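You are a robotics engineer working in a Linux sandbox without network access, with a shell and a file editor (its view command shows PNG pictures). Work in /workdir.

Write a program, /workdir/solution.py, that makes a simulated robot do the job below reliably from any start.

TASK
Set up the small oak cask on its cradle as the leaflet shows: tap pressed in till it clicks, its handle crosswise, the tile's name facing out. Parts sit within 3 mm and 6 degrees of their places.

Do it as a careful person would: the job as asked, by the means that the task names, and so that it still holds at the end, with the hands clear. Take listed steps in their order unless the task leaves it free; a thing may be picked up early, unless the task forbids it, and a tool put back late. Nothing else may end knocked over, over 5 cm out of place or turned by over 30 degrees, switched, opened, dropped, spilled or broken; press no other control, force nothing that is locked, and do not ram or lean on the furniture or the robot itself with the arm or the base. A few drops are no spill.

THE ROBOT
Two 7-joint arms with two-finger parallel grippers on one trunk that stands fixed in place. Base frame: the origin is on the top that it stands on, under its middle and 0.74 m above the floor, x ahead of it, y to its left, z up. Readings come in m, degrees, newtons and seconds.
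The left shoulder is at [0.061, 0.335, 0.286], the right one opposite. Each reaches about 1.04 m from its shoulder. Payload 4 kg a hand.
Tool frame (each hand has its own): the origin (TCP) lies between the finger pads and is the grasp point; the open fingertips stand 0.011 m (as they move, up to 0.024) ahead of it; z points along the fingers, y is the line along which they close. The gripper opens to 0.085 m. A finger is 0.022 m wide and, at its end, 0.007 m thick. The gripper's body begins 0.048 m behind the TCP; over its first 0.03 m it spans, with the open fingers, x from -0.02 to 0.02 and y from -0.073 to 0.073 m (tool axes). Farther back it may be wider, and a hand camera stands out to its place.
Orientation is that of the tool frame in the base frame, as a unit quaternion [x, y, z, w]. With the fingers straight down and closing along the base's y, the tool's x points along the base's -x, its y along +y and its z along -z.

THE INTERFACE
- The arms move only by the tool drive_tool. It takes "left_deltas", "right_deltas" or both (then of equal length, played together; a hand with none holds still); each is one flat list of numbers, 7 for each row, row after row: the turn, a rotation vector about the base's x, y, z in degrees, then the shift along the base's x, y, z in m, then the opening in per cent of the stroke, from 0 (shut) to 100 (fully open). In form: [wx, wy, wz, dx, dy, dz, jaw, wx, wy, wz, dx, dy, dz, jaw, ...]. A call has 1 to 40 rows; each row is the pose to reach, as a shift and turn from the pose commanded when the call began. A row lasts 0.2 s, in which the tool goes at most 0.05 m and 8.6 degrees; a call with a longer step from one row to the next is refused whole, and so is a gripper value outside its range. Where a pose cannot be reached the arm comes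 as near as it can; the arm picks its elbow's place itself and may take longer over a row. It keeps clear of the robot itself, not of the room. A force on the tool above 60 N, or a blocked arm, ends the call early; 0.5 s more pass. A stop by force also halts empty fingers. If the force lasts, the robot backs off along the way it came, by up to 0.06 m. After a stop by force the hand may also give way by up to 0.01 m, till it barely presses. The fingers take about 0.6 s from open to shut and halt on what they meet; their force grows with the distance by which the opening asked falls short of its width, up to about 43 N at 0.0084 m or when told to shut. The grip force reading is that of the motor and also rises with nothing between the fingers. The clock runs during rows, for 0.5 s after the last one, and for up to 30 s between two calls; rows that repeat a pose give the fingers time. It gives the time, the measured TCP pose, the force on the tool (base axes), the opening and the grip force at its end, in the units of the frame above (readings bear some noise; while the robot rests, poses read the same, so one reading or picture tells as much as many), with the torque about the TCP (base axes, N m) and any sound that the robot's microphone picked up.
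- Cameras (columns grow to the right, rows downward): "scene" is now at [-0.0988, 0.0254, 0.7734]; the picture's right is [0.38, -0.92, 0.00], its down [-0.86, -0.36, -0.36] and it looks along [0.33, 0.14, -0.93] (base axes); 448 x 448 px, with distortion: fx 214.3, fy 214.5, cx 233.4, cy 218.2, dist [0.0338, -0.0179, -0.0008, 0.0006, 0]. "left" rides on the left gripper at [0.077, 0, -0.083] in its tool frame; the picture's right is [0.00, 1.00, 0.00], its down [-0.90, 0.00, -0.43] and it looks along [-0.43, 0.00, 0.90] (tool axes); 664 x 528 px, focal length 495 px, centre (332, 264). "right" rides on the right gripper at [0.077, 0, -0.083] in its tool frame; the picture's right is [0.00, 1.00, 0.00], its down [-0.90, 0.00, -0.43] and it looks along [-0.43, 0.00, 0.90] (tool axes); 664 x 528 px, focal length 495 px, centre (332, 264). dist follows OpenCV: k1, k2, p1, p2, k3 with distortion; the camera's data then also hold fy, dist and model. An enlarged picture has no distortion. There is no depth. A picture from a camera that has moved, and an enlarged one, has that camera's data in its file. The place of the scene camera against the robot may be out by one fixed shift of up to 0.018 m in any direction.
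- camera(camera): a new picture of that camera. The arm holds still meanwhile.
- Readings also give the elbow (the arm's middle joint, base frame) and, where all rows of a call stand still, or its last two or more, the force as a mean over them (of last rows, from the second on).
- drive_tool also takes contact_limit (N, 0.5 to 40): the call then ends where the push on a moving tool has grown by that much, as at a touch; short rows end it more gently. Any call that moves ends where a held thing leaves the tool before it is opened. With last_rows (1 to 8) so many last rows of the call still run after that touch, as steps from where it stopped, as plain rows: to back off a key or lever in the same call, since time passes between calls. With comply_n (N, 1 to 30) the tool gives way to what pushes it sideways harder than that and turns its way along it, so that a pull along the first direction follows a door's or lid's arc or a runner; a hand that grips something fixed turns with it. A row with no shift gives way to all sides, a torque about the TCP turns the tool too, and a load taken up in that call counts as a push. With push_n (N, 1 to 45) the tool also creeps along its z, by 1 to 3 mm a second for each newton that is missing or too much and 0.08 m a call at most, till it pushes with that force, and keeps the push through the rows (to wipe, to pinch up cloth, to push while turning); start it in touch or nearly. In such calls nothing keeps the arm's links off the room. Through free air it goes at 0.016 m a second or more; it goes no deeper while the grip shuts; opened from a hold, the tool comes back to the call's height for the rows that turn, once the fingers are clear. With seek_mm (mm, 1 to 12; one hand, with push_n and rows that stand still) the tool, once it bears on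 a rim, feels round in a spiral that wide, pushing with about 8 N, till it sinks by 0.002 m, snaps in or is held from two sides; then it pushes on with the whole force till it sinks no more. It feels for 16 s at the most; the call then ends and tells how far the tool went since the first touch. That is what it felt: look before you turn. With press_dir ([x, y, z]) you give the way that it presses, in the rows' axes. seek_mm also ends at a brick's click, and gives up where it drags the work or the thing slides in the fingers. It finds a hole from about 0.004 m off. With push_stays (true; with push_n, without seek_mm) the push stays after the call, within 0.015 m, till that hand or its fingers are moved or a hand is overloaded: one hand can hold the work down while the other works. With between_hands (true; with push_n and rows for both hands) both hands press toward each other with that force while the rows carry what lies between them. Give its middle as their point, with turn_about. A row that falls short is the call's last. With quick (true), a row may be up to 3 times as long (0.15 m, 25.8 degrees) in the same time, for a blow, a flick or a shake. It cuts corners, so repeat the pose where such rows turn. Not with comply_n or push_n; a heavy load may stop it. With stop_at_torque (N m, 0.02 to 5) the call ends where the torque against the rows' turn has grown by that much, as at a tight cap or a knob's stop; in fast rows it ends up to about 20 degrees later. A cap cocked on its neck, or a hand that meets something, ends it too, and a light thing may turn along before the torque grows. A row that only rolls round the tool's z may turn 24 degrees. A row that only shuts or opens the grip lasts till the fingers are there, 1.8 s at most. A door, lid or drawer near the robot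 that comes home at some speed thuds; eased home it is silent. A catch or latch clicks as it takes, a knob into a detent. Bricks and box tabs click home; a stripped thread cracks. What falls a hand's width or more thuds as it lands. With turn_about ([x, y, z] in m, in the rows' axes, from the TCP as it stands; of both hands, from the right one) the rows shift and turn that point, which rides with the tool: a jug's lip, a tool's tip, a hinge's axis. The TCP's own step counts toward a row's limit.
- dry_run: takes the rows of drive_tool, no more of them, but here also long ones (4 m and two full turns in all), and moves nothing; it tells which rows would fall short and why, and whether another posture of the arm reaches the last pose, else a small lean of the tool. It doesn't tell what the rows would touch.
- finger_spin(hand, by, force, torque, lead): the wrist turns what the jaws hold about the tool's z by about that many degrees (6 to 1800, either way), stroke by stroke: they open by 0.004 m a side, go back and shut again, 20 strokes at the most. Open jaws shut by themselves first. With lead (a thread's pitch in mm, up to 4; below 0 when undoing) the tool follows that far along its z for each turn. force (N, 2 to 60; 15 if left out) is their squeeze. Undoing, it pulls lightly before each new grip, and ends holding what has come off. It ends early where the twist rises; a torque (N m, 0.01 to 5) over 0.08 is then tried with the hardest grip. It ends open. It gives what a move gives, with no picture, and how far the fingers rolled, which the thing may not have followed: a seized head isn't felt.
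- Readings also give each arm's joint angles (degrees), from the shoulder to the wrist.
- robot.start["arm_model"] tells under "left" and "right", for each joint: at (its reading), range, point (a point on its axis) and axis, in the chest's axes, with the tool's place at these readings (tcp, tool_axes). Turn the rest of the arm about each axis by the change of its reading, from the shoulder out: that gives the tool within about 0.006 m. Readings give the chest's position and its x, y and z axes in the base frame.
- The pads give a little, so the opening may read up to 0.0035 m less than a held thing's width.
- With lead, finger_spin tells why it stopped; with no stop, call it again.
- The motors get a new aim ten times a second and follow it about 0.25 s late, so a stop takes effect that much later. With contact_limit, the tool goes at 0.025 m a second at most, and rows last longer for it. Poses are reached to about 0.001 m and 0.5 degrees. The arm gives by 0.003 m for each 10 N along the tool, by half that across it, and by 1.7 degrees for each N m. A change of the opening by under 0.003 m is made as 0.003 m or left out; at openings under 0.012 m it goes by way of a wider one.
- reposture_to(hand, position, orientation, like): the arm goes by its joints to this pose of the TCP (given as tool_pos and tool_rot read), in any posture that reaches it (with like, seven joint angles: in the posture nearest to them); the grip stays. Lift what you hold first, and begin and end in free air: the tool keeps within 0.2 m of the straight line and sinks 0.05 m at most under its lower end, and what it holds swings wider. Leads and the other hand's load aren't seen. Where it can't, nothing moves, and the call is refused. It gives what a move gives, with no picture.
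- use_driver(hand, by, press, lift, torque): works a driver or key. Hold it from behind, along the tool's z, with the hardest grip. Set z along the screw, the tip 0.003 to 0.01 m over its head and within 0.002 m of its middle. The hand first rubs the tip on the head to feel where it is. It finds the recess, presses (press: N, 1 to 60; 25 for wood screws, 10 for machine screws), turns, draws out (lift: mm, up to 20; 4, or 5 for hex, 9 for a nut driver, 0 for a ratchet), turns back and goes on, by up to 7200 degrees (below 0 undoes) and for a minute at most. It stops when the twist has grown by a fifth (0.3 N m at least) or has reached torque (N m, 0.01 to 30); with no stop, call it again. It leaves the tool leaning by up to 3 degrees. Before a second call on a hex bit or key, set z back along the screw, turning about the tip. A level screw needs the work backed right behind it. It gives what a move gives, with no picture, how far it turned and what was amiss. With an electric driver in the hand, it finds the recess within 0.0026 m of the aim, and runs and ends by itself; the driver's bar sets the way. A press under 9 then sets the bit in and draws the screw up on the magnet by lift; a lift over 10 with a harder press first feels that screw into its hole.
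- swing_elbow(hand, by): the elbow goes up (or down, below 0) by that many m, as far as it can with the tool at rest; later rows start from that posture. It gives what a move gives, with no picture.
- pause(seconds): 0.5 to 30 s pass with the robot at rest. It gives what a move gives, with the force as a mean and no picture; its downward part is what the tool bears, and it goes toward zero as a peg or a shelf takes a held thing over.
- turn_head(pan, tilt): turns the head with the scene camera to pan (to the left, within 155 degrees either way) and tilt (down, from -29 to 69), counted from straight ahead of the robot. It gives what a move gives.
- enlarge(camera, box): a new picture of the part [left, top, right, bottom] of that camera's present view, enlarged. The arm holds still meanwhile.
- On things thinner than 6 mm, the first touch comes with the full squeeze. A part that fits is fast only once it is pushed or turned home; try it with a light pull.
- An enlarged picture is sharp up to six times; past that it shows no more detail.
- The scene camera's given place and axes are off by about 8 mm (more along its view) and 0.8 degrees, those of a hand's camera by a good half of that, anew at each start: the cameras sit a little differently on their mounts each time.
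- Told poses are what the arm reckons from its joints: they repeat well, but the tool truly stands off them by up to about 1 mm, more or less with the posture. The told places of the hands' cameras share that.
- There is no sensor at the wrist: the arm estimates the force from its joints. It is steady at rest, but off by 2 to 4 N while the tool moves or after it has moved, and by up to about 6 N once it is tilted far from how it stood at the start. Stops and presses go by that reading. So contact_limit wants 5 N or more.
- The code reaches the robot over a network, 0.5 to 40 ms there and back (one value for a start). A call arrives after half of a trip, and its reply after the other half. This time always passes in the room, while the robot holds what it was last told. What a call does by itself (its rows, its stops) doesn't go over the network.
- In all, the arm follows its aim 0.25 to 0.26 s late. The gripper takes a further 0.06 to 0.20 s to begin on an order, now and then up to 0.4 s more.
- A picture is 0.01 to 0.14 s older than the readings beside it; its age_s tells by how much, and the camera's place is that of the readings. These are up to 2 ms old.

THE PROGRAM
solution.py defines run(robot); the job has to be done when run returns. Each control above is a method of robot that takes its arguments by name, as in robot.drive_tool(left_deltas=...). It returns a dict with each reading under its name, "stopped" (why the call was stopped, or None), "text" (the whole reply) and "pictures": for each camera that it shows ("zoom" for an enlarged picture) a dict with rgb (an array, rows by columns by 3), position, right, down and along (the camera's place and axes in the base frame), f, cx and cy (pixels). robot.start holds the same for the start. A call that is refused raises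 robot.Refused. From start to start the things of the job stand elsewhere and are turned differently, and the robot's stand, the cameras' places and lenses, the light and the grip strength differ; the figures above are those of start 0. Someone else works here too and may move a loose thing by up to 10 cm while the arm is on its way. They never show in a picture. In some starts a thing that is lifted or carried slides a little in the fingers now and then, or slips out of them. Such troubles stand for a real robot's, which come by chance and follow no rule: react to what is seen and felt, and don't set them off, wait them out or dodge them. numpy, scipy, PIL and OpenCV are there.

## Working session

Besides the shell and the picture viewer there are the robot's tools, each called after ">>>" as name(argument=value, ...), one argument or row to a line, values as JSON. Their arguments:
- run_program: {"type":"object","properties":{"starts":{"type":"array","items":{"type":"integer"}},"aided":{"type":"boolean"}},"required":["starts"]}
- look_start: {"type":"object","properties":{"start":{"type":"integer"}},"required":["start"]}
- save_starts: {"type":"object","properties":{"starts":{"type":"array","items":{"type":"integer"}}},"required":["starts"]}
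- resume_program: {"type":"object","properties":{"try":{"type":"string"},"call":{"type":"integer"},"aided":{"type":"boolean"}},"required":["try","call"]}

Start 0 reads:
time: 0.0
left_tool_pos: [0.429, 0.4365, 0.2776]
left_tool_rot: [0.0, 1.0, 0.0, 0.0]
left_ft_force: [0.0, 0.0, 0.0]
left_torque: [0.0, 0.0, 0.0]
left_grip_width: 0.0853
left_finger_force: 0.1
left_joint angles: [15.3, 13.7, 39.7, 99.2, -9.2, 70.3, -153.3]
left_elbow: [0.1619, 0.3091, 0.6941]
right_tool_pos: [0.3767, 0.0058, 0.292]
right_tool_rot: [0.0, 1.0, 0.0, 0.001]
right_ft_force: [0.0, 0.0, 0.0]
right_torque: [0.0, 0.0, 0.0]
right_grip_width: 0.0853
right_finger_force: 0.0
right_joint angles: [46.7, 21.7, 0.3, 82.1, 0.0, 76.1, 133.6]
right_elbow: [0.1709, -0.22, 0.6772]
chest position: [0.0002, 0.0001, 0.2857]
chest axes: [[1.0, 0.0, 0.0], [0.0, 1.0, 0.0], [0.0, 0.0, 1.0]]
head pan, tilt: [22.6, 68.8]
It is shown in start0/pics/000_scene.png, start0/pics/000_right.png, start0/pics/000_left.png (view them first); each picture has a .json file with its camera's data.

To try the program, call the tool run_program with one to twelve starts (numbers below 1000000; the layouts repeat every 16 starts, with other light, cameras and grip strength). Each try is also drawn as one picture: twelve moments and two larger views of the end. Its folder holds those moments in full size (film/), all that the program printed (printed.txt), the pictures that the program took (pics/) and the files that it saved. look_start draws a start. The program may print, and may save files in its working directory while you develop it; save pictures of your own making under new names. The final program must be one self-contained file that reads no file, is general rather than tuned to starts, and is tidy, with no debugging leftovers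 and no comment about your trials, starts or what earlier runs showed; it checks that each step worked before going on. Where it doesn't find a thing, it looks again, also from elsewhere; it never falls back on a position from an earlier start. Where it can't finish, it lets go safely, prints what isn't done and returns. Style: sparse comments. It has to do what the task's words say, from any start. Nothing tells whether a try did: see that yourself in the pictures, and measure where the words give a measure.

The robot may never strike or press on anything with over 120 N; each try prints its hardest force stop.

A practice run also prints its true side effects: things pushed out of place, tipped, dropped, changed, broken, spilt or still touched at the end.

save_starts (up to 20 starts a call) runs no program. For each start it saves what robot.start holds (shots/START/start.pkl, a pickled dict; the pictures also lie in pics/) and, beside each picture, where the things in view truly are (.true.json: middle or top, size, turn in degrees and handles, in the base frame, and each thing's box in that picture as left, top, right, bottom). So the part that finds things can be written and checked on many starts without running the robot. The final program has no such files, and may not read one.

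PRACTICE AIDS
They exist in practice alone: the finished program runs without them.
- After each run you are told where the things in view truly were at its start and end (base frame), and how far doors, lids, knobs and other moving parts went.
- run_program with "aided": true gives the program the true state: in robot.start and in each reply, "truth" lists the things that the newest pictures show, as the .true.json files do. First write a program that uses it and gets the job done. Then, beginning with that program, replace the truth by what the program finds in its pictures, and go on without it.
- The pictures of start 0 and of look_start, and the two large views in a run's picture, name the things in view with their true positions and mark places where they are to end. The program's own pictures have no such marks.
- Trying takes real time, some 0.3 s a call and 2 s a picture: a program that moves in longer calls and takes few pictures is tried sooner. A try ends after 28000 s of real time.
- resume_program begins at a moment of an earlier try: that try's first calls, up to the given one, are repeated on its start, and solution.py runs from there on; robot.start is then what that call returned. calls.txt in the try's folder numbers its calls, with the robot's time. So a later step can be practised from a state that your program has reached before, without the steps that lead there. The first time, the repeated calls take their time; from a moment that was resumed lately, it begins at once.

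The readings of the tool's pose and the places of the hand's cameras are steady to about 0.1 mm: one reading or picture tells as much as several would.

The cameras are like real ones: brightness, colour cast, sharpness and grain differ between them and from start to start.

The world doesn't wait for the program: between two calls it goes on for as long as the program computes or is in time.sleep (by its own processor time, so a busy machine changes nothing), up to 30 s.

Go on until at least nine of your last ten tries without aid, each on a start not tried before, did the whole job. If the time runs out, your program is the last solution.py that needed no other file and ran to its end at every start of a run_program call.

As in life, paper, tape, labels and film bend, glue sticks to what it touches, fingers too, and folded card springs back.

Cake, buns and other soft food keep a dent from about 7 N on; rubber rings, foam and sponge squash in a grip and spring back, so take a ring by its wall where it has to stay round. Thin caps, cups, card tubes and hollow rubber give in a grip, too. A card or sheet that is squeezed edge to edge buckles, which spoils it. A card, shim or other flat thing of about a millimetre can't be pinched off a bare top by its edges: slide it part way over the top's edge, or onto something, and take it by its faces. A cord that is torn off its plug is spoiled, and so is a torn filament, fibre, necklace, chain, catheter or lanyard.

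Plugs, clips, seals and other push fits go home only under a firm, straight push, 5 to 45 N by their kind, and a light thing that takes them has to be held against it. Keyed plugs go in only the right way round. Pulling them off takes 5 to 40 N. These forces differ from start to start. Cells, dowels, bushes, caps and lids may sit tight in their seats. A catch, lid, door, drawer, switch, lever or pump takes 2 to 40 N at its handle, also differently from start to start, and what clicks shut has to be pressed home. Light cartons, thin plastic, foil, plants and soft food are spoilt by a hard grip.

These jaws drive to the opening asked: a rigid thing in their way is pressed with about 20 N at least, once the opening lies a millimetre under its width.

```bash
cd /workdir; ls -laR . | head -50; cat start0/pics/*.json; nproc; free -g; python3 -c "import cv2,scipy,numpy;print(cv2.__version__,scipy.__version__,numpy.__version__)"; pip list 2>/dev/null
```

```text
.:
total 16
drwxr-xr-x  4 agent agent 4096 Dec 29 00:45 .
drwxr-xr-x 22 root  root  4096 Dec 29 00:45 ..
drwxr-xr-x  2 agent agent 4096 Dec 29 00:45 pics
drwxr-xr-x  3 agent agent 4096 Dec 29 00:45 start0

./pics:
total 8
drwxr-xr-x 2 agent agent 4096 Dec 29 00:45 .
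drwxr-xr-x 4 agent agent 4096 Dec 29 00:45 ..

./start0:
total 12
drwxr-xr-x 3 agent agent 4096 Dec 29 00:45 .
drwxr-xr-x 4 agent agent 4096 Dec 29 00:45 ..
drwxr-xr-x 2 agent agent 4096 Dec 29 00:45 pics

./start0/pics:
total 1200
drwxr-xr-x 2 agent agent   4096 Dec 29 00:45 .
drwxr-xr-x 3 agent agent   4096 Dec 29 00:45 ..
-rw-r--r-- 1 agent agent    196 Jan  1  1970 000_left.json
-rw-r--r-- 1 agent agent 470726 Jan  1  1970 000_left.png
-rw-r--r-- 1 agent agent    196 Jan  1  1970 000_right.json
-rw-r--r-- 1 agent agent 429312 Jan  1  1970 000_right.png
-rw-r--r-- 1 agent agent    276 Jan  1  1970 000_scene.json
-rw-r--r-- 1 agent agent 304645 Jan  1  1970 000_scene.png
{"position": [0.3517, 0.4364, 0.3595], "right": [-0.0004, 1.0, 0.0018], "down": [0.9024, -0.0004, 0.4308], "along": [0.4308, 0.0018, -0.9024], "f": 494.7, "cx": 332.0, "cy": 264.0, "age_s": 0.033}{"position": [0.3005, 0.0054, 0.3755], "right": [-0.0007, 1.0, 0.0018], "down": [0.9017, -0.0002, 0.4326], "along": [0.4326, 0.0019, -0.9017], "f": 494.7, "cx": 332.0, "cy": 264.0, "age_s": 0.038}{"position": [-0.0988, 0.0254, 0.7734], "right": [0.3837, -0.9235, 0.0], "down": [-0.8607, -0.3576, -0.3624], "along": [0.3346, 0.139, -0.932], "f": 214.3, "cx": 233.4, "cy": 218.2, "fy": 214.5, "dist": [0.0338, -0.0179, -0.0008, 0.0006, 0], "model": "radial", "age_s": 0.041}2
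               total        used        free      shared  buff/cache   available
Mem:               3           0           3           0           0           3
Swap:              0           0           0
4.12.0 1.16.1 2.3.5
```

View /workdir/start0/pics/000_scene.png

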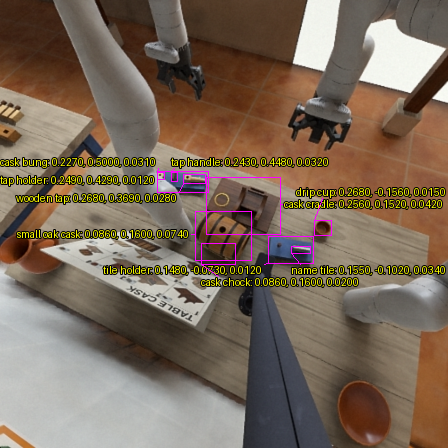

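View /workdir/start0/pics/000_right.png

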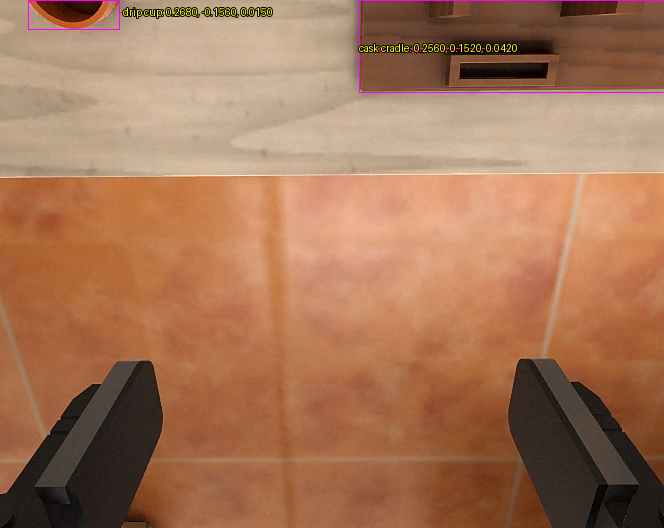

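View /workdir/start0/pics/000_left.png

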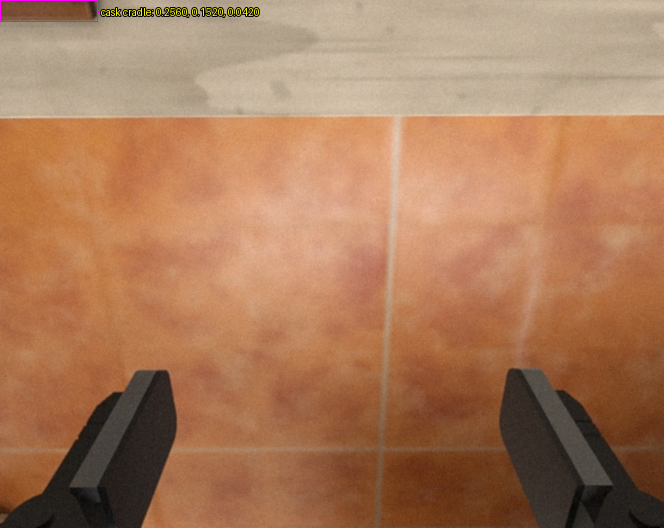

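>>> save_starts(
  starts=[0,1,2,3,4,5,6,7,8,9,10,11,12,13,14,15],
)

```text
shots/0: start.pkl, pics/000_scene.true.json, pics/000_right.true.json, pics/000_left.true.json
shots/1: start.pkl, pics/000_scene.true.json, pics/000_right.true.json, pics/000_left.true.json
shots/2: start.pkl, pics/000_scene.true.json, pics/000_right.true.json, pics/000_left.true.json
shots/3: start.pkl, pics/000_scene.true.json, pics/000_right.true.json, pics/000_left.true.json
shots/4: start.pkl, pics/000_scene.true.json, pics/000_right.true.json, pics/000_left.true.json
shots/5: start.pkl, pics/000_scene.true.json, pics/000_right.true.json, pics/000_left.true.json
shots/6: start.pkl, pics/000_scene.true.json, pics/000_right.true.json, pics/000_left.true.json
shots/7: start.pkl, pics/000_scene.true.json, pics/000_right.true.json, pics/000_left.true.json
shots/8: start.pkl, pics/000_scene.true.json, pics/000_right.true.json, pics/000_left.true.json
shots/9: start.pkl, pics/000_scene.true.json, pics/000_right.true.json, pics/000_left.true.json
shots/10: start.pkl, pics/000_scene.true.json, pics/000_right.true.json, pics/000_left.true.json
shots/11: start.pkl, pics/000_scene.true.json, pics/000_right.true.json, pics/000_left.true.json
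shots/12: start.pkl, pics/000_scene.true.json, pics/000_right.true.json, pics/000_left.true.json
shots/13: start.pkl, pics/000_scene.true.json, pics/000_right.true.json, pics/000_left.true.json
shots/14: start.pkl, pics/000_scene.true.json, pics/000_right.true.json, pics/000_left.true.json
shots/15: start.pkl, pics/000_scene.true.json, pics/000_right.true.json, pics/000_left.true.json
```

>>> look_start(
  start=1,
)

```text
time: 0.0
left_tool_pos: [0.4418, 0.6082, 0.2616]
left_tool_rot: [0.0, 1.0, -0.001, 0.0]
left_ft_force: [0.0, 0.0, 0.0]
left_torque: [0.0, 0.0, 0.0]
left_grip_width: 0.0851
left_finger_force: 0.0
left_joint angles: [-24.8, 24.6, 17.5, 84.2, -7.6, 72.4, -136.9]
left_elbow: [0.2189, 0.409, 0.6672]
right_tool_pos: [0.3733, 0.0462, 0.3227]
right_tool_rot: [0.0, 1.0, 0.0, 0.0]
right_ft_force: [0.0, 0.0, 0.0]
right_torque: [0.0, 0.0, 0.0]
right_grip_width: 0.0851
right_finger_force: 0.0
right_joint angles: [49.8, 24.9, -0.4, 71.5, 0.2, 83.6, 129.8]
right_elbow: [0.1779, -0.1981, 0.667]
chest position: [0.0, -0.0, 0.286]
chest axes: [[1.0, 0.0, 0.0], [0.0, 1.0, 0.0], [0.0, 0.0, 1.0]]
pictures: runs/002_start1/pics/000_scene.png, runs/002_start1/pics/000_right.png, runs/002_start1/pics/000_left.png
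```

```bash
cd /workdir; cat shots/0/pics/000_scene.true.json; echo; cat shots/1/pics/000_scene.true.json; echo; python3 -c "
import pickle
d=pickle.load(open('shots/0/start.pkl','rb'))
for k,v in d.items():
    if k=='pictures':
        for c,p in v.items(): print(c,{a:(b if a!='rgb' else b.shape) for a,b in p.items()})
    else: print(k,repr(v))
"
```

```text
{"time_s": 0.0, "things": [{"name": "cask cradle", "centre": [0.256, 0.152, 0.042], "size": [0.255, 0.162, 0.083], "yaw": 90.0, "tilt": 0, "foot_top_z": [0.0, 0.083], "box": [206, 177, 280, 234]}, {"name": "name tile", "centre": [0.155, -0.102, 0.034], "size": [0.056, 0.008, 0.04], "yaw": 103.0, "tilt": 0, "foot_top_z": [0.014, 0.054], "box": [291, 246, 310, 253]}, {"name": "drip cup", "centre": [0.268, -0.156, 0.015], "size": [0.054, 0.054, 0.03], "yaw": 95.0, "tilt": 0, "foot_top_z": [0.0, 0.03], "box": [314, 220, 331, 235]}, {"name": "small oak cask", "centre": [0.086, 0.16, 0.074], "size": [0.124, 0.124, 0.16], "yaw": 174.0, "tilt": 90, "foot_top_z": [0.012, 0.136], "box": [195, 211, 251, 260]}, {"name": "tap handle", "centre": [0.243, 0.448, 0.032], "size": [0.01, 0.038, 0.044], "yaw": 107.0, "tilt": 0, "foot_top_z": [0.01, 0.054], "box": [171, 172, 177, 181]}, {"name": "cask bung", "centre": [0.227, 0.5, 0.031], "size": [0.027, 0.027, 0.034], "yaw": 107.0, "tilt": 0, "foot_top_z": [0.014, 0.048], "box": [157, 172, 164, 179]}, {"name": "wooden tap", "centre": [0.268, 0.369, 0.028], "size": [0.024, 0.04, 0.081], "yaw": -163.0, "tilt": 88, "foot_top_z": [0.006, 0.049], "box": [183, 174, 205, 183]}, {"name": "tap holder", "centre": [0.249, 0.429, 0.012], "size": [0.21, 0.07, 0.024], "yaw": 107.0, "tilt": 0, "foot_top_z": [0.0, 0.024], "box": [157, 171, 208, 192]}, {"name": "tile holder", "centre": [0.148, -0.073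, 0.012], "size": [0.15, 0.07, 0.024], "yaw": 103.0, "tilt": 0, "foot_top_z": [0.0, 0.024], "box": [268, 236, 313, 263]}, {"name": "cask chock", "centre": [0.086, 0.16, 0.02], "size": [0.14, 0.112, 0.039], "yaw": 84.0, "tilt": 0, "foot_top_z": [0.0, 0.039], "box": [201, 243, 235, 264]}]}
{"time_s": 0.0, "things": [{"name": "cask cradle", "centre": [0.356, 0.202, 0.042], "size": [0.255, 0.162, 0.083], "yaw": 90.0, "tilt": 0, "foot_top_z": [0.0, 0.083], "box": [164, 230, 293, 323]}, {"name": "name tile", "centre": [0.147, -0.108, 0.034], "size": [0.056, 0.008, 0.04], "yaw": 58.0, "tilt": 0, "foot_top_z": [0.014, 0.054], "box": [43, 278, 73, 295]}, {"name": "drip cup", "centre": [0.377, -0.094, 0.015], "size": [0.054, 0.054, 0.03], "yaw": 62.0, "tilt": 0, "foot_top_z": [0.0, 0.03], "box": [115, 332, 144, 362]}, {"name": "small oak cask", "centre": [0.159, 0.125, 0.074], "size": [0.124, 0.124, 0.16], "yaw": -167.0, "tilt": 90, "foot_top_z": [0.012, 0.136], "box": [106, 193, 184, 267]}, {"name": "tap handle", "centre": [0.324, 0.578, 0.032], "size": [0.01, 0.038, 0.044], "yaw": 110.0, "tilt": 0, "foot_top_z": [0.01, 0.054], "box": [313, 186, 328, 200]}, {"name": "cask bung", "centre": [0.305, 0.629, 0.031], "size": [0.027, 0.027, 0.034], "yaw": 110.0, "tilt": 0, "foot_top_z": [0.014, 0.048], "box": [321, 178, 331, 191]}, {"name": "vent peg", "centre": [0.187, -0.045, 0.033], "size": [0.013, 0.013, 0.039], "yaw": 58.0, "tilt": 0, "foot_top_z": [0.013, 0.052], "box": [90, 275, 97, 288]}, {"name": "wooden tap", "centre": [0.352, 0.5, 0.028], "size": [0.024, 0.04, 0.081], "yaw": -160.0, "tilt": 88, "foot_top_z": [0.006, 0.049], "box": [303, 198, 319, 222]}, {"name": "tap holder", "centre": [0.33, 0.559, 0.012], "size": [0.21, 0.07, 0.024], "yaw": 110.0, "tilt": 0, "foot_top_z": [0.0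, 0.024], "box": [291, 181, 340, 234]}, {"name": "cask chock", "centre": [0.159, 0.125, 0.02], "size": [0.14, 0.112, 0.039], "yaw": 103.0, "tilt": 0, "foot_top_z": [0.0, 0.039], "box": [112, 237, 184, 278]}, {"name": "tile holder", "centre": [0.163, -0.083, 0.012], "size": [0.15, 0.07, 0.024], "yaw": 58.0, "tilt": 0, "foot_top_z": [0.0, 0.024], "box": [37, 274, 111, 314]}]}
stopped None
text 'time: 0.0\nleft_tool_pos: [0.429, 0.4365, 0.2776]\nleft_tool_rot: [0.0, 1.0, 0.0, 0.0]\nleft_ft_force: [0.0, 0.0, 0.0]\nleft_torque: [0.0, 0.0, 0.0]\nleft_grip_width: 0.0853\nleft_finger_force: 0.1\nleft_joint angles: [15.3, 13.7, 39.7, 99.2, -9.2, 70.3, -153.3]\nleft_elbow: [0.1619, 0.3091, 0.6941]\nright_tool_pos: [0.3767, 0.0058, 0.292]\nright_tool_rot: [0.0, 1.0, 0.0, 0.001]\nright_ft_force: [0.0, 0.0, 0.0]\nright_torque: [0.0, 0.0, 0.0]\nright_grip_width: 0.0853\nright_finger_force: 0.0\nright_joint angles: [46.7, 21.7, 0.3, 82.1, 0.0, 76.1, 133.6]\nright_elbow: [0.1709, -0.22, 0.6772]\nchest position: [0.0002, 0.0001, 0.2857]\nchest axes: [[1.0, 0.0, 0.0], [0.0, 1.0, 0.0], [0.0, 0.0, 1.0]]\nhead pan, tilt: [22.6, 68.8]'
time 0.0
left_tool_pos [0.429, 0.4365, 0.2776]
left_tool_rot [0.0, 1.0, 0.0, 0.0]
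left_ft_force [0.0, 0.0, 0.0]
left_torque [0.0, 0.0, 0.0]
left_grip_width 0.0853
left_finger_force 0.1
left_joint angles [15.3, 13.7, 39.7, 99.2, -9.2, 70.3, -153.3]
left_elbow [0.1619, 0.3091, 0.6941]
right_tool_pos [0.3767, 0.0058, 0.292]
right_tool_rot [0.0, 1.0, 0.0, 0.001]
right_ft_force [0.0, 0.0, 0.0]
right_torque [0.0, 0.0, 0.0]
right_grip_width 0.0853
right_finger_force 0.0
right_joint angles [46.7, 21.7, 0.3, 82.1, 0.0, 76.1, 133.6]
right_elbow [0.1709, -0.22, 0.6772]
chest position [0.0002, 0.0001, 0.2857]
chest axes [[1.0, 0.0, 0.0], [0.0, 1.0, 0.0], [0.0, 0.0, 1.0]]
head pan, tilt [22.6, 68.8]
scene {'position': array([-0.0988,  0.0254,  0.7734]), 'right': array([ 0.3837, -0.9235,  0.    ]), 'down': array([-0.8607, -0.3576, -0.3624]), 'along': array([ 0.3346,  0.139 , -0.932 ]), 'f': 214.3, 'cx': 233.4, 'cy': 218.2, 'fy': 214.5, 'dist': array([ 0.0338, -0.0179, -0.0008,  0.0006,  0.    ]), 'model': 'radial', 'age_s': 0.041, 'rgb': (448, 448, 3)}
right {'position': array([0.3005, 0.0054, 0.3755]), 'right': array([-7.0e-04,  1.0e+00,  1.8e-03]), 'down': array([ 9.017e-01, -2.000e-04,  4.326e-01]), 'along': array([ 0.4326,  0.0019, -0.9017]), 'f': 494.7, 'cx': 332.0, 'cy': 264.0, 'age_s': 0.038, 'rgb': (528, 664, 3)}
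left {'position': array([0.3517, 0.4364, 0.3595]), 'right': array([-4.0e-04,  1.0e+00,  1.8e-03]), 'down': array([ 9.024e-01, -4.000e-04,  4.308e-01]), 'along': array([ 0.4308,  0.0018, -0.9024]), 'f': 494.7, 'cx': 332.0, 'cy': 264.0, 'age_s': 0.033, 'rgb': (528, 664, 3)}
arm_model {'left': {'at': [15.3, 13.71, 39.69, 99.23, -9.22, 70.35, -153.32], 'range': [[-175.0, 175.0], [-126.0, 126.0], [-175.0, 175.0], [2.0, 145.0], [-175.0, 175.0], [-117.0, 117.0], [-175.0, 175.0]], 'point': [[0.06, 0.33, -0.1283], [0.0614, 0.3352, 0.0], [0.1112, 0.3282, 0.2044], [0.1618, 0.3092, 0.4078], [0.3397, 0.3917, 0.3369], [0.4289, 0.4364, 0.3013], [0.429, 0.4363, 0.1338]], 'axis': [[0.0, 0.0, -1.0], [0.2639, 0.9646, 0.0], [0.2287, -0.0626, 0.9715], [-0.3954, 0.9059, 0.1514], [0.8414, 0.4234, -0.3359], [-0.4493, 0.8934, 0.0005], [0.0002, 0.0006, -1.0]], 'slides': [False, False, False, False, False, False, False], 'tcp': [0.4291, 0.4364, -0.0082], 'tool_axes': [[-1.0, -0.0004, -0.0002], [-0.0004, 1.0, 0.0006], [0.0002, 0.0006, -1.0]]}, 'right': {'at': [46.73, 21.74, 0.25, 82.09, -0.02, 76.08, 133.55], 'range': [[-175.0, 175.0], [-126.0, 126.0], [-175.0, 175.0], [2.0, 145.0], [-175.0, 175.0], [-117.0, 117.0], [-175.0, 175.0]], 'point': [[0.06, -0.33, -0.1283], [0.0639, -0.3337, 0.0], [0.122, -0.2813, 0.1955], [0.1708, -0.2202, 0.3909], [0.3055, -0.069, 0.341], [0.3762, 0.0057, 0.3157], [0.3764, 0.0058, 0.1483]], 'axis': [[0.0, 0.0, 1.0], [-0.7281, 0.6854, 0.0], [-0.2539, -0.2697, -0.9289], [-0.7254, 0.6884, -0.0016], [-0.6687, -0.7041, 0.239], [-0.7253, 0.6884, -0.0012], [-0.002, -0.0003, 1.0]], 'slides': [False, False, False, False, False, False, False], 'tcp': [0.3767, 0.0059, 0.0062], 'tool_axes': [[-1.0, -0.0008, -0.002], [-0.0008, 1.0, 0.0003], [0.002, 0.0003, -1.0]]}}
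```

View /workdir/runs/002_start1/pics/000_scene.png

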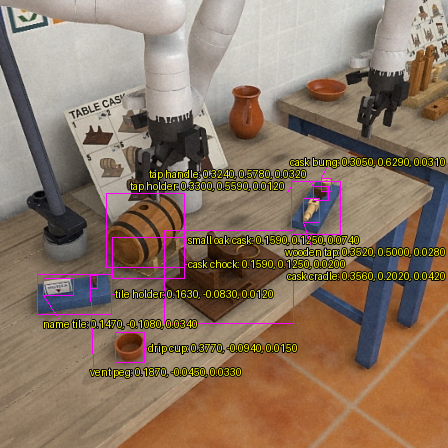

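```bash
cd /workdir; mkdir -p dev; cat > dev/overview.py <<'E'
import pickle,json,numpy as np,cv2
ims=[]
for s in range(16):
    d=pickle.load(open(f'shots/{s}/start.pkl','rb'))
    p=d['pictures']['scene']
    print('=====',s,'cam',p['position'],p['along'],p['f'],p['rgb'].shape,d.get('head pan, tilt'),'L',d['left_tool_pos'],'R',d['right_tool_pos'],d['chest position'], list(d['pictures']))
    T={}
    for c in ['scene','left','right']:
        for t in json.load(open(f'shots/{s}/pics/000_{c}.true.json'))['things']: T[t['name']]=t
    for n in sorted(T):
        t=T[n]; print('   ',n,t['centre'],t['size'],t['yaw'],t['tilt'])
    im=cv2.resize(p['rgb'],(448,448)).copy(); cv2.putText(im,str(s),(5,25),0,0.9,(255,255,0),2); ims.append(im)
for k in range(2):
    g=np.vstack([np.hstack(ims[k*8+r*4:k*8+r*4+4]) for r in range(2)])
    cv2.imwrite(f'dev/ov{k}.png',g[...,::-1])
E
python3 dev/overview.py
```

```text
===== 0 cam [-0.0988  0.0254  0.7734] [ 0.3346  0.139  -0.932 ] 214.3 (448, 448, 3) [22.6, 68.8] L [0.429, 0.4365, 0.2776] R [0.3767, 0.0058, 0.292] [0.0002, 0.0001, 0.2857] ['scene', 'right', 'left']
    cask bung [0.227, 0.5, 0.031] [0.027, 0.027, 0.034] 107.0 0
    cask chock [0.086, 0.16, 0.02] [0.14, 0.112, 0.039] 84.0 0
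    cask cradle [0.256, 0.152, 0.042] [0.255, 0.162, 0.083] 90.0 0
    drip cup [0.268, -0.156, 0.015] [0.054, 0.054, 0.03] 95.0 0
    name tile [0.155, -0.102, 0.034] [0.056, 0.008, 0.04] 103.0 0
    small oak cask [0.086, 0.16, 0.074] [0.124, 0.124, 0.16] 174.0 90
    tap handle [0.243, 0.448, 0.032] [0.01, 0.038, 0.044] 107.0 0
    tap holder [0.249, 0.429, 0.012] [0.21, 0.07, 0.024] 107.0 0
    tile holder [0.148, -0.073, 0.012] [0.15, 0.07, 0.024] 103.0 0
    wooden tap [0.268, 0.369, 0.028] [0.024, 0.04, 0.081] -163.0 88
===== 1 cam [ 1.0599 -0.502   0.8513] [-0.5669  0.5823 -0.5827] 567.3 (448, 448, 3) None L [0.4418, 0.6082, 0.2616] R [0.3733, 0.0462, 0.3227] [0.0, -0.0, 0.286] ['scene', 'right', 'left']
    cask bung [0.305, 0.629, 0.031] [0.027, 0.027, 0.034] 110.0 0
    cask chock [0.159, 0.125, 0.02] [0.14, 0.112, 0.039] 103.0 0
    cask cradle [0.356, 0.202, 0.042] [0.255, 0.162, 0.083] 90.0 0
    drip cup [0.377, -0.094, 0.015] [0.054, 0.054, 0.03] 62.0 0
    name tile [0.147, -0.108, 0.034] [0.056, 0.008, 0.04] 58.0 0
    small oak cask [0.159, 0.125, 0.074] [0.124, 0.124, 0.16] -167.0 90
    tap handle [0.324, 0.578, 0.032] [0.01, 0.038, 0.044] 110.0 0
    tap holder [0.33, 0.559, 0.012] [0.21, 0.07, 0.024] 110.0 0
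    tile holder [0.163, -0.083, 0.012] [0.15, 0.07, 0.024] 58.0 0
    vent peg [0.187, -0.045, 0.033] [0.013, 0.013, 0.039] 58.0 0
    wooden tap [0.352, 0.5, 0.028] [0.024, 0.04, 0.081] -160.0 88
===== 2 cam [0.7164 0.8098 0.6722] [-0.4432 -0.6584 -0.6083] 388.8 (448, 448, 3) None L [0.4349, 0.4962, 0.2821] R [0.3739, 0.0327, 0.348] [-0.0, 0.0001, 0.2859] ['scene', 'right', 'left']
    cask bung [0.247, 0.588, 0.031] [0.027, 0.027, 0.034] 111.0 0
    cask chock [0.132, 0.156, 0.02] [0.14, 0.112, 0.039] 123.0 0
    cask cradle [0.356, 0.202, 0.042] [0.255, 0.162, 0.083] 90.0 0
    drip cup [0.385, 0.01, 0.015] [0.054, 0.054, 0.03] 82.0 0
    name tile [0.161, -0.066, 0.034] [0.056, 0.008, 0.04] 127.0 0
    small oak cask [0.132, 0.156, 0.074] [0.124, 0.124, 0.16] -147.0 90
    tap handle [0.267, 0.537, 0.032] [0.01, 0.038, 0.044] 111.0 0
    tap holder [0.274, 0.518, 0.012] [0.21, 0.07, 0.024] 111.0 0
    tile holder [0.142, -0.042, 0.012] [0.15, 0.07, 0.024] 127.0 0
    wooden tap [0.297, 0.46, 0.028] [0.024, 0.04, 0.081] -159.0 88
===== 3 cam [0.825  0.8747 0.3318] [-0.6027 -0.7729 -0.1985] 400.0 (448, 448, 3) None L [0.4179, 0.5365, 0.3067] R [0.3727, 0.051, 0.3419] [0.0001, -0.0001, 0.2859] ['scene', 'right', 'left']
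    cask bung [0.19, 0.546, 0.031] [0.027, 0.027, 0.034] 96.0 0
    cask chock [0.164, 0.154, 0.02] [0.14, 0.112, 0.039] 97.0 0
    cask cradle [0.356, 0.202, 0.042] [0.255, 0.162, 0.083] 90.0 0
    drip cup [0.34, -0.105, 0.015] [0.054, 0.054, 0.03] 111.0 0
    name tile [0.201, -0.064, 0.034] [0.056, 0.008, 0.04] 73.0 0
    small oak cask [0.164, 0.154, 0.074] [0.124, 0.124, 0.16] -173.0 90
    tap handle [0.196, 0.491, 0.032] [0.01, 0.038, 0.044] 96.0 0
    tap holder [0.198, 0.472, 0.012] [0.21, 0.07, 0.024] 96.0 0
    tile holder [0.21, -0.035, 0.012] [0.15, 0.07, 0.024] 73.0 0
    vent peg [0.223, 0.008, 0.033] [0.013, 0.013, 0.039] 73.0 0
    wooden tap [0.204, 0.409, 0.028] [0.024, 0.04, 0.081] -174.0 88
===== 4 cam [-0.0917  0.029   0.7791] [ 0.4017  0.1705 -0.8998] 210.7 (448, 448, 3) [23.0, 64.1] L [0.4113, 0.4742, 0.2877] R [0.3693, 0.0708, 0.3339] [0.0001, 0.0, 0.2857] ['scene', 'right', 'left']
    cask bung [0.268, 0.531, 0.031] [0.027, 0.027, 0.034] 107.0 0
    cask chock [0.094, 0.163, 0.02] [0.14, 0.112, 0.039] 104.0 0
    cask cradle [0.306, 0.202, 0.042] [0.255, 0.162, 0.083] 90.0 0
    drip cup [0.272, -0.001, 0.015] [0.054, 0.054, 0.03] 127.0 0
    name tile [0.15, -0.124, 0.034] [0.056, 0.008, 0.04] 76.0 0
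    small oak cask [0.094, 0.163, 0.074] [0.124, 0.124, 0.16] -166.0 90
    tap handle [0.284, 0.478, 0.032] [0.01, 0.038, 0.044] 107.0 0
    tap holder [0.289, 0.459, 0.012] [0.21, 0.07, 0.024] 107.0 0
    tile holder [0.157, -0.095, 0.012] [0.15, 0.07, 0.024] 76.0 0
    wooden tap [0.308, 0.399, 0.028] [0.024, 0.04, 0.081] -163.0 88
===== 5 cam [-0.0962  0.0278  0.7757] [ 0.361   0.1572 -0.9192] 232.5 (448, 448, 3) [23.5, 66.8] L [0.4967, 0.5602, 0.2635] R [0.3756, 0.0251, 0.3257] [-0.0001, -0.0, 0.2859] ['scene', 'right', 'left']
    cask bung [0.226, 0.484, 0.031] [0.027, 0.027, 0.034] 119.0 0
    cask chock [0.111, 0.157, 0.02] [0.14, 0.112, 0.039] 87.0 0
    cask cradle [0.306, 0.152, 0.042] [0.255, 0.162, 0.083] 90.0 0
    drip cup [0.315, -0.133, 0.015] [0.054, 0.054, 0.03] 68.0 0
    name tile [0.198, -0.109, 0.034] [0.056, 0.008, 0.04] 101.0 0
    small oak cask [0.111, 0.157, 0.074] [0.124, 0.124, 0.16] 177.0 90
    tap handle [0.253, 0.436, 0.032] [0.01, 0.038, 0.044] 119.0 0
    tap holder [0.262, 0.418, 0.012] [0.21, 0.07, 0.024] 119.0 0
    tile holder [0.192, -0.079, 0.012] [0.15, 0.07, 0.024] 101.0 0
    wooden tap [0.293, 0.363, 0.028] [0.024, 0.04, 0.081] -151.0 88
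===== 6 cam [-0.0937  0.0208  0.7757] [ 0.3749  0.1172 -0.9196] 210.1 (448, 448, 3) [17.4, 66.9] L [0.4451, 0.607, 0.2599] R [0.3746, 0.0344, 0.2825] [-0.0001, -0.0001, 0.2857] ['scene', 'right', 'left']
    cask bung [0.283, 0.502, 0.031] [0.027, 0.027, 0.034] 61.0 0
    cask chock [0.095, 0.15, 0.02] [0.14, 0.112, 0.039] 95.0 0
    cask cradle [0.306, 0.152, 0.042] [0.255, 0.162, 0.083] 90.0 0
    drip cup [0.332, -0.048, 0.015] [0.054, 0.054, 0.03] 128.0 0
    name tile [0.142, -0.14, 0.034] [0.056, 0.008, 0.04] 114.0 0
    small oak cask [0.095, 0.15, 0.074] [0.124, 0.124, 0.16] -175.0 90
    tap handle [0.257, 0.454, 0.032] [0.01, 0.038, 0.044] 61.0 0
    tap holder [0.247, 0.436, 0.012] [0.21, 0.07, 0.024] 61.0 0
    tile holder [0.13, -0.113, 0.012] [0.15, 0.07, 0.024] 114.0 0
    wooden tap [0.217, 0.382, 0.028] [0.024, 0.04, 0.081] 151.0 88
===== 7 cam [ 0.3749 -0.479   0.6794] [-0.1121  0.7654 -0.6337] 444.1 (448, 448, 3) None L [0.3961, 0.4857, 0.3087] R [0.3747, 0.033, 0.33] [0.0001, 0.0002, 0.2858] ['scene', 'right', 'left']
    cask bung [0.165, 0.51, 0.031] [0.027, 0.027, 0.034] 127.0 0
    cask cradle [0.256, 0.202, 0.042] [0.255, 0.162, 0.083] 90.0 0
    drip cup [0.304, -0.044, 0.015] [0.054, 0.054, 0.03] 69.0 0
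    name tile [0.167, -0.083, 0.034] [0.056, 0.008, 0.04] 88.0 0
    small oak cask [0.053, 0.16, 0.074] [0.124, 0.124, 0.16] -159.0 90
    tap handle [0.198, 0.466, 0.032] [0.01, 0.038, 0.044] 127.0 0
    tap holder [0.21, 0.45, 0.012] [0.21, 0.07, 0.024] 127.0 0
    tile holder [0.168, -0.053, 0.012] [0.15, 0.07, 0.024] 88.0 0
    vent peg [0.169, -0.008, 0.033] [0.013, 0.013, 0.039] 88.0 0
    wooden tap [0.248, 0.4, 0.028] [0.024, 0.04, 0.081] -143.0 88
===== 8 cam [ 0.9154 -1.0357  1.0999] [-0.3859  0.7106 -0.5883] 616.7 (448, 448, 3) None L [0.4952, 0.4522, 0.3545] R [0.3759, -0.0137, 0.255] [-0.0001, 0.0001, 0.2858] ['scene', 'right', 'left']
    cask bung [0.241, 0.447, 0.031] [0.027, 0.027, 0.034] 128.0 0
    cask chock [0.061, 0.172, 0.02] [0.14, 0.112, 0.039] 112.0 0
    cask cradle [0.256, 0.103, 0.042] [0.255, 0.162, 0.083] 90.0 0
    drip cup [0.297, -0.136, 0.015] [0.054, 0.054, 0.03] 106.0 0
    name tile [0.128, -0.191, 0.034] [0.056, 0.008, 0.04] 74.0 0
    small oak cask [0.061, 0.172, 0.074] [0.124, 0.124, 0.16] -158.0 90
    tap handle [0.274, 0.403, 0.032] [0.01, 0.038, 0.044] 128.0 0
    tap holder [0.286, 0.387, 0.012] [0.21, 0.07, 0.024] 128.0 0
    tile holder [0.137, -0.162, 0.012] [0.15, 0.07, 0.024] 74.0 0
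    vent peg [0.149, -0.119, 0.033] [0.013, 0.013, 0.039] 74.0 0
    wooden tap [0.324, 0.338, 0.028] [0.024, 0.04, 0.081] -142.0 88
===== 9 cam [-0.0979  0.031   0.7755] [ 0.3502  0.1746 -0.9203] 201.4 (448, 448, 3) [26.5, 67.0] L [0.41, 0.525, 0.3129] R [0.3757, 0.0278, 0.2645] [0.0001, 0.0, 0.2857] ['scene', 'right', 'left']
    cask bung [0.277, 0.542, 0.031] [0.027, 0.027, 0.034] 115.0 0
    cask chock [0.078, 0.157, 0.02] [0.14, 0.112, 0.039] 92.0 0
    cask cradle [0.306, 0.152, 0.042] [0.255, 0.162, 0.083] 90.0 0
    drip cup [0.36, -0.033, 0.015] [0.054, 0.054, 0.03] 127.0 0
    name tile [0.113, -0.098, 0.034] [0.056, 0.008, 0.04] 86.0 0
    small oak cask [0.078, 0.157, 0.074] [0.124, 0.124, 0.16] -178.0 90
    tap handle [0.3, 0.492, 0.032] [0.01, 0.038, 0.044] 115.0 0
    tap holder [0.308, 0.474, 0.012] [0.21, 0.07, 0.024] 115.0 0
    tile holder [0.115, -0.069, 0.012] [0.15, 0.07, 0.024] 86.0 0
    wooden tap [0.334, 0.417, 0.028] [0.024, 0.04, 0.081] -155.0 88
===== 10 cam [1.2763 1.2631 0.8434] [-0.6084 -0.6766 -0.4149] 616.7 (448, 448, 3) None L [0.4151, 0.4692, 0.3215] R [0.3759, -0.0148, 0.3161] [-0.0001, -0.0001, 0.2857] ['scene', 'right', 'left']
    cask bung [0.231, 0.48, 0.031] [0.027, 0.027, 0.034] 125.0 0
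    cask chock [0.103, 0.151, 0.02] [0.14, 0.112, 0.039] 107.0 0
    cask cradle [0.306, 0.153, 0.042] [0.255, 0.162, 0.083] 90.0 0
    drip cup [0.351, -0.119, 0.015] [0.054, 0.054, 0.03] 103.0 0
    name tile [0.148, -0.173, 0.034] [0.056, 0.008, 0.04] 110.0 0
    small oak cask [0.103, 0.151, 0.074] [0.124, 0.124, 0.16] -163.0 90
    tap handle [0.262, 0.435, 0.032] [0.01, 0.038, 0.044] 125.0 0
    tap holder [0.273, 0.418, 0.012] [0.21, 0.07, 0.024] 125.0 0
    tile holder [0.137, -0.145, 0.012] [0.15, 0.07, 0.024] 110.0 0
    vent peg [0.122, -0.102, 0.033] [0.013, 0.013, 0.039] 110.0 0
    wooden tap [0.309, 0.367, 0.028] [0.024, 0.04, 0.081] -145.0 88
===== 11 cam [0.7822 0.7393 0.818 ] [-0.5833 -0.4306 -0.6887] 338.6 (448, 448, 3) None L [0.2096, 0.7813, 0.2838] R [0.4526, 0.08, 0.3083] [-0.0002, -0.0, 0.2858] ['scene', 'right', 'left']
    cask bung [0.25, 0.654, 0.031] [0.027, 0.027, 0.034] 109.0 0
    cask chock [0.135, 0.167, 0.02] [0.14, 0.112, 0.039] 84.0 0
    cask cradle [0.306, 0.252, 0.042] [0.255, 0.162, 0.083] 90.0 0
    drip cup [0.24, -0.05, 0.015] [0.054, 0.054, 0.03] 96.0 0
    name tile [0.136, -0.074, 0.034] [0.056, 0.008, 0.04] 96.0 0
    porch pitcher [-0.145, 0.787, 0.075] [0.156, 0.116, 0.15] 140.0 0
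    small oak cask [0.135, 0.167, 0.074] [0.124, 0.124, 0.16] 174.0 90
    tap handle [0.267, 0.602, 0.032] [0.01, 0.038, 0.044] 109.0 0
    tap holder [0.274, 0.583, 0.012] [0.21, 0.07, 0.024] 109.0 0
    wooden tap [0.294, 0.524, 0.028] [0.024, 0.04, 0.081] -161.0 88
===== 12 cam [0.6256 1.2054 1.3954] [-0.2065 -0.5996 -0.7732] 616.7 (448, 448, 3) None L [0.3971, 0.3707, 0.2875] R [0.3752, 0.0265, 0.3302] [0.0001, -0.0, 0.2858] ['scene', 'right', 'left']
    cask bung [0.301, 0.533, 0.031] [0.027, 0.027, 0.034] 59.0 0
    cask chock [0.124, 0.184, 0.02] [0.14, 0.112, 0.039] 87.0 0
    cask cradle [0.306, 0.152, 0.042] [0.255, 0.162, 0.083] 90.0 0
    drip cup [0.38, -0.083, 0.015] [0.054, 0.054, 0.03] 124.0 0
    small oak cask [0.124, 0.184, 0.074] [0.124, 0.124, 0.16] 177.0 90
    tap handle [0.273, 0.486, 0.032] [0.01, 0.038, 0.044] 59.0 0
    tap holder [0.263, 0.469, 0.012] [0.21, 0.07, 0.024] 59.0 0
    tile holder [0.193, -0.136, 0.012] [0.15, 0.07, 0.024] 115.0 0
    vent peg [0.175, -0.095, 0.033] [0.013, 0.013, 0.039] 115.0 0
    wooden tap [0.231, 0.415, 0.028] [0.024, 0.04, 0.081] 149.0 88
===== 13 cam [-0.0946  0.0282  0.7769] [ 0.3752  0.1618 -0.9127] 198.9 (448, 448, 3) [23.3, 65.9] L [0.4281, 0.4581, 0.2789] R [0.3765, 0.0147, 0.3255] [0.0001, 0.0001, 0.2859] ['scene', 'right', 'left']
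    cask bung [0.277, 0.494, 0.031] [0.027, 0.027, 0.034] 95.0 0
    cask cradle [0.306, 0.153, 0.042] [0.255, 0.162, 0.083] 90.0 0
    drip cup [0.377, -0.094, 0.015] [0.054, 0.054, 0.03] 102.0 0
    name tile [0.121, -0.105, 0.034] [0.056, 0.008, 0.04] 67.0 0
    small oak cask [0.072, 0.163, 0.074] [0.124, 0.124, 0.16] -176.0 90
    tap handle [0.282, 0.439, 0.032] [0.01, 0.038, 0.044] 95.0 0
    tap holder [0.284, 0.42, 0.012] [0.21, 0.07, 0.024] 95.0 0
    tile holder [0.132, -0.078, 0.012] [0.15, 0.07, 0.024] 67.0 0
    wooden tap [0.29, 0.357, 0.028] [0.024, 0.04, 0.081] -175.0 88
===== 14 cam [0.5757 0.2457 1.3988] [-0.2437 -0.0248 -0.9695] 616.7 (448, 448, 3) None L [0.4293, 0.4305, 0.347] R [0.3763, 0.0101, 0.309] [-0.0, 0.0001, 0.2857] ['scene', 'right', 'left']
    cask bung [0.216, 0.517, 0.031] [0.027, 0.027, 0.034] 111.0 0
    cask chock [0.121, 0.162, 0.02] [0.14, 0.112, 0.039] 72.0 0
    cask cradle [0.306, 0.153, 0.042] [0.255, 0.162, 0.083] 90.0 0
    drip cup [0.347, -0.029, 0.015] [0.054, 0.054, 0.03] 117.0 0
    name tile [0.106, -0.126, 0.034] [0.056, 0.008, 0.04] 84.0 0
    small oak cask [0.121, 0.162, 0.074] [0.124, 0.124, 0.16] 162.0 90
    tap handle [0.235, 0.466, 0.032] [0.01, 0.038, 0.044] 111.0 0
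    tap holder [0.242, 0.447, 0.012] [0.21, 0.07, 0.024] 111.0 0
    tile holder [0.109, -0.096, 0.012] [0.15, 0.07, 0.024] 84.0 0
    vent peg [0.114, -0.052, 0.033] [0.013, 0.013, 0.039] 84.0 0
    wooden tap [0.264, 0.389, 0.028] [0.024, 0.04, 0.081] -159.0 88
===== 15 cam [0.9633 1.0285 0.7899] [-0.57   -0.6183 -0.5411] 616.7 (448, 448, 3) None L [0.4074, 0.6267, 0.3473] R [0.3757, 0.0146, 0.3527] [0.0, 0.0, 0.2857] ['scene', 'right', 'left']
    cask bung [0.339, 0.586, 0.031] [0.027, 0.027, 0.034] 70.0 0
    cask cradle [0.306, 0.252, 0.042] [0.255, 0.162, 0.083] 90.0 0
    drip cup [0.225, 0.01, 0.015] [0.054, 0.054, 0.03] 67.0 0
    name tile [0.132, -0.07, 0.034] [0.056, 0.008, 0.04] 95.0 0
    small oak cask [0.11, 0.17, 0.074] [0.124, 0.124, 0.16] 158.0 90
    tap handle [0.32, 0.534, 0.032] [0.01, 0.038, 0.044] 70.0 0
    tap holder [0.313, 0.516, 0.012] [0.21, 0.07, 0.024] 70.0 0
    tile holder [0.129, -0.04, 0.012] [0.15, 0.07, 0.024] 95.0 0
    vent peg [0.125, 0.005, 0.033] [0.013, 0.013, 0.039] 95.0 0
    wooden tap [0.292, 0.457, 0.028] [0.024, 0.04, 0.081] 160.0 88
```

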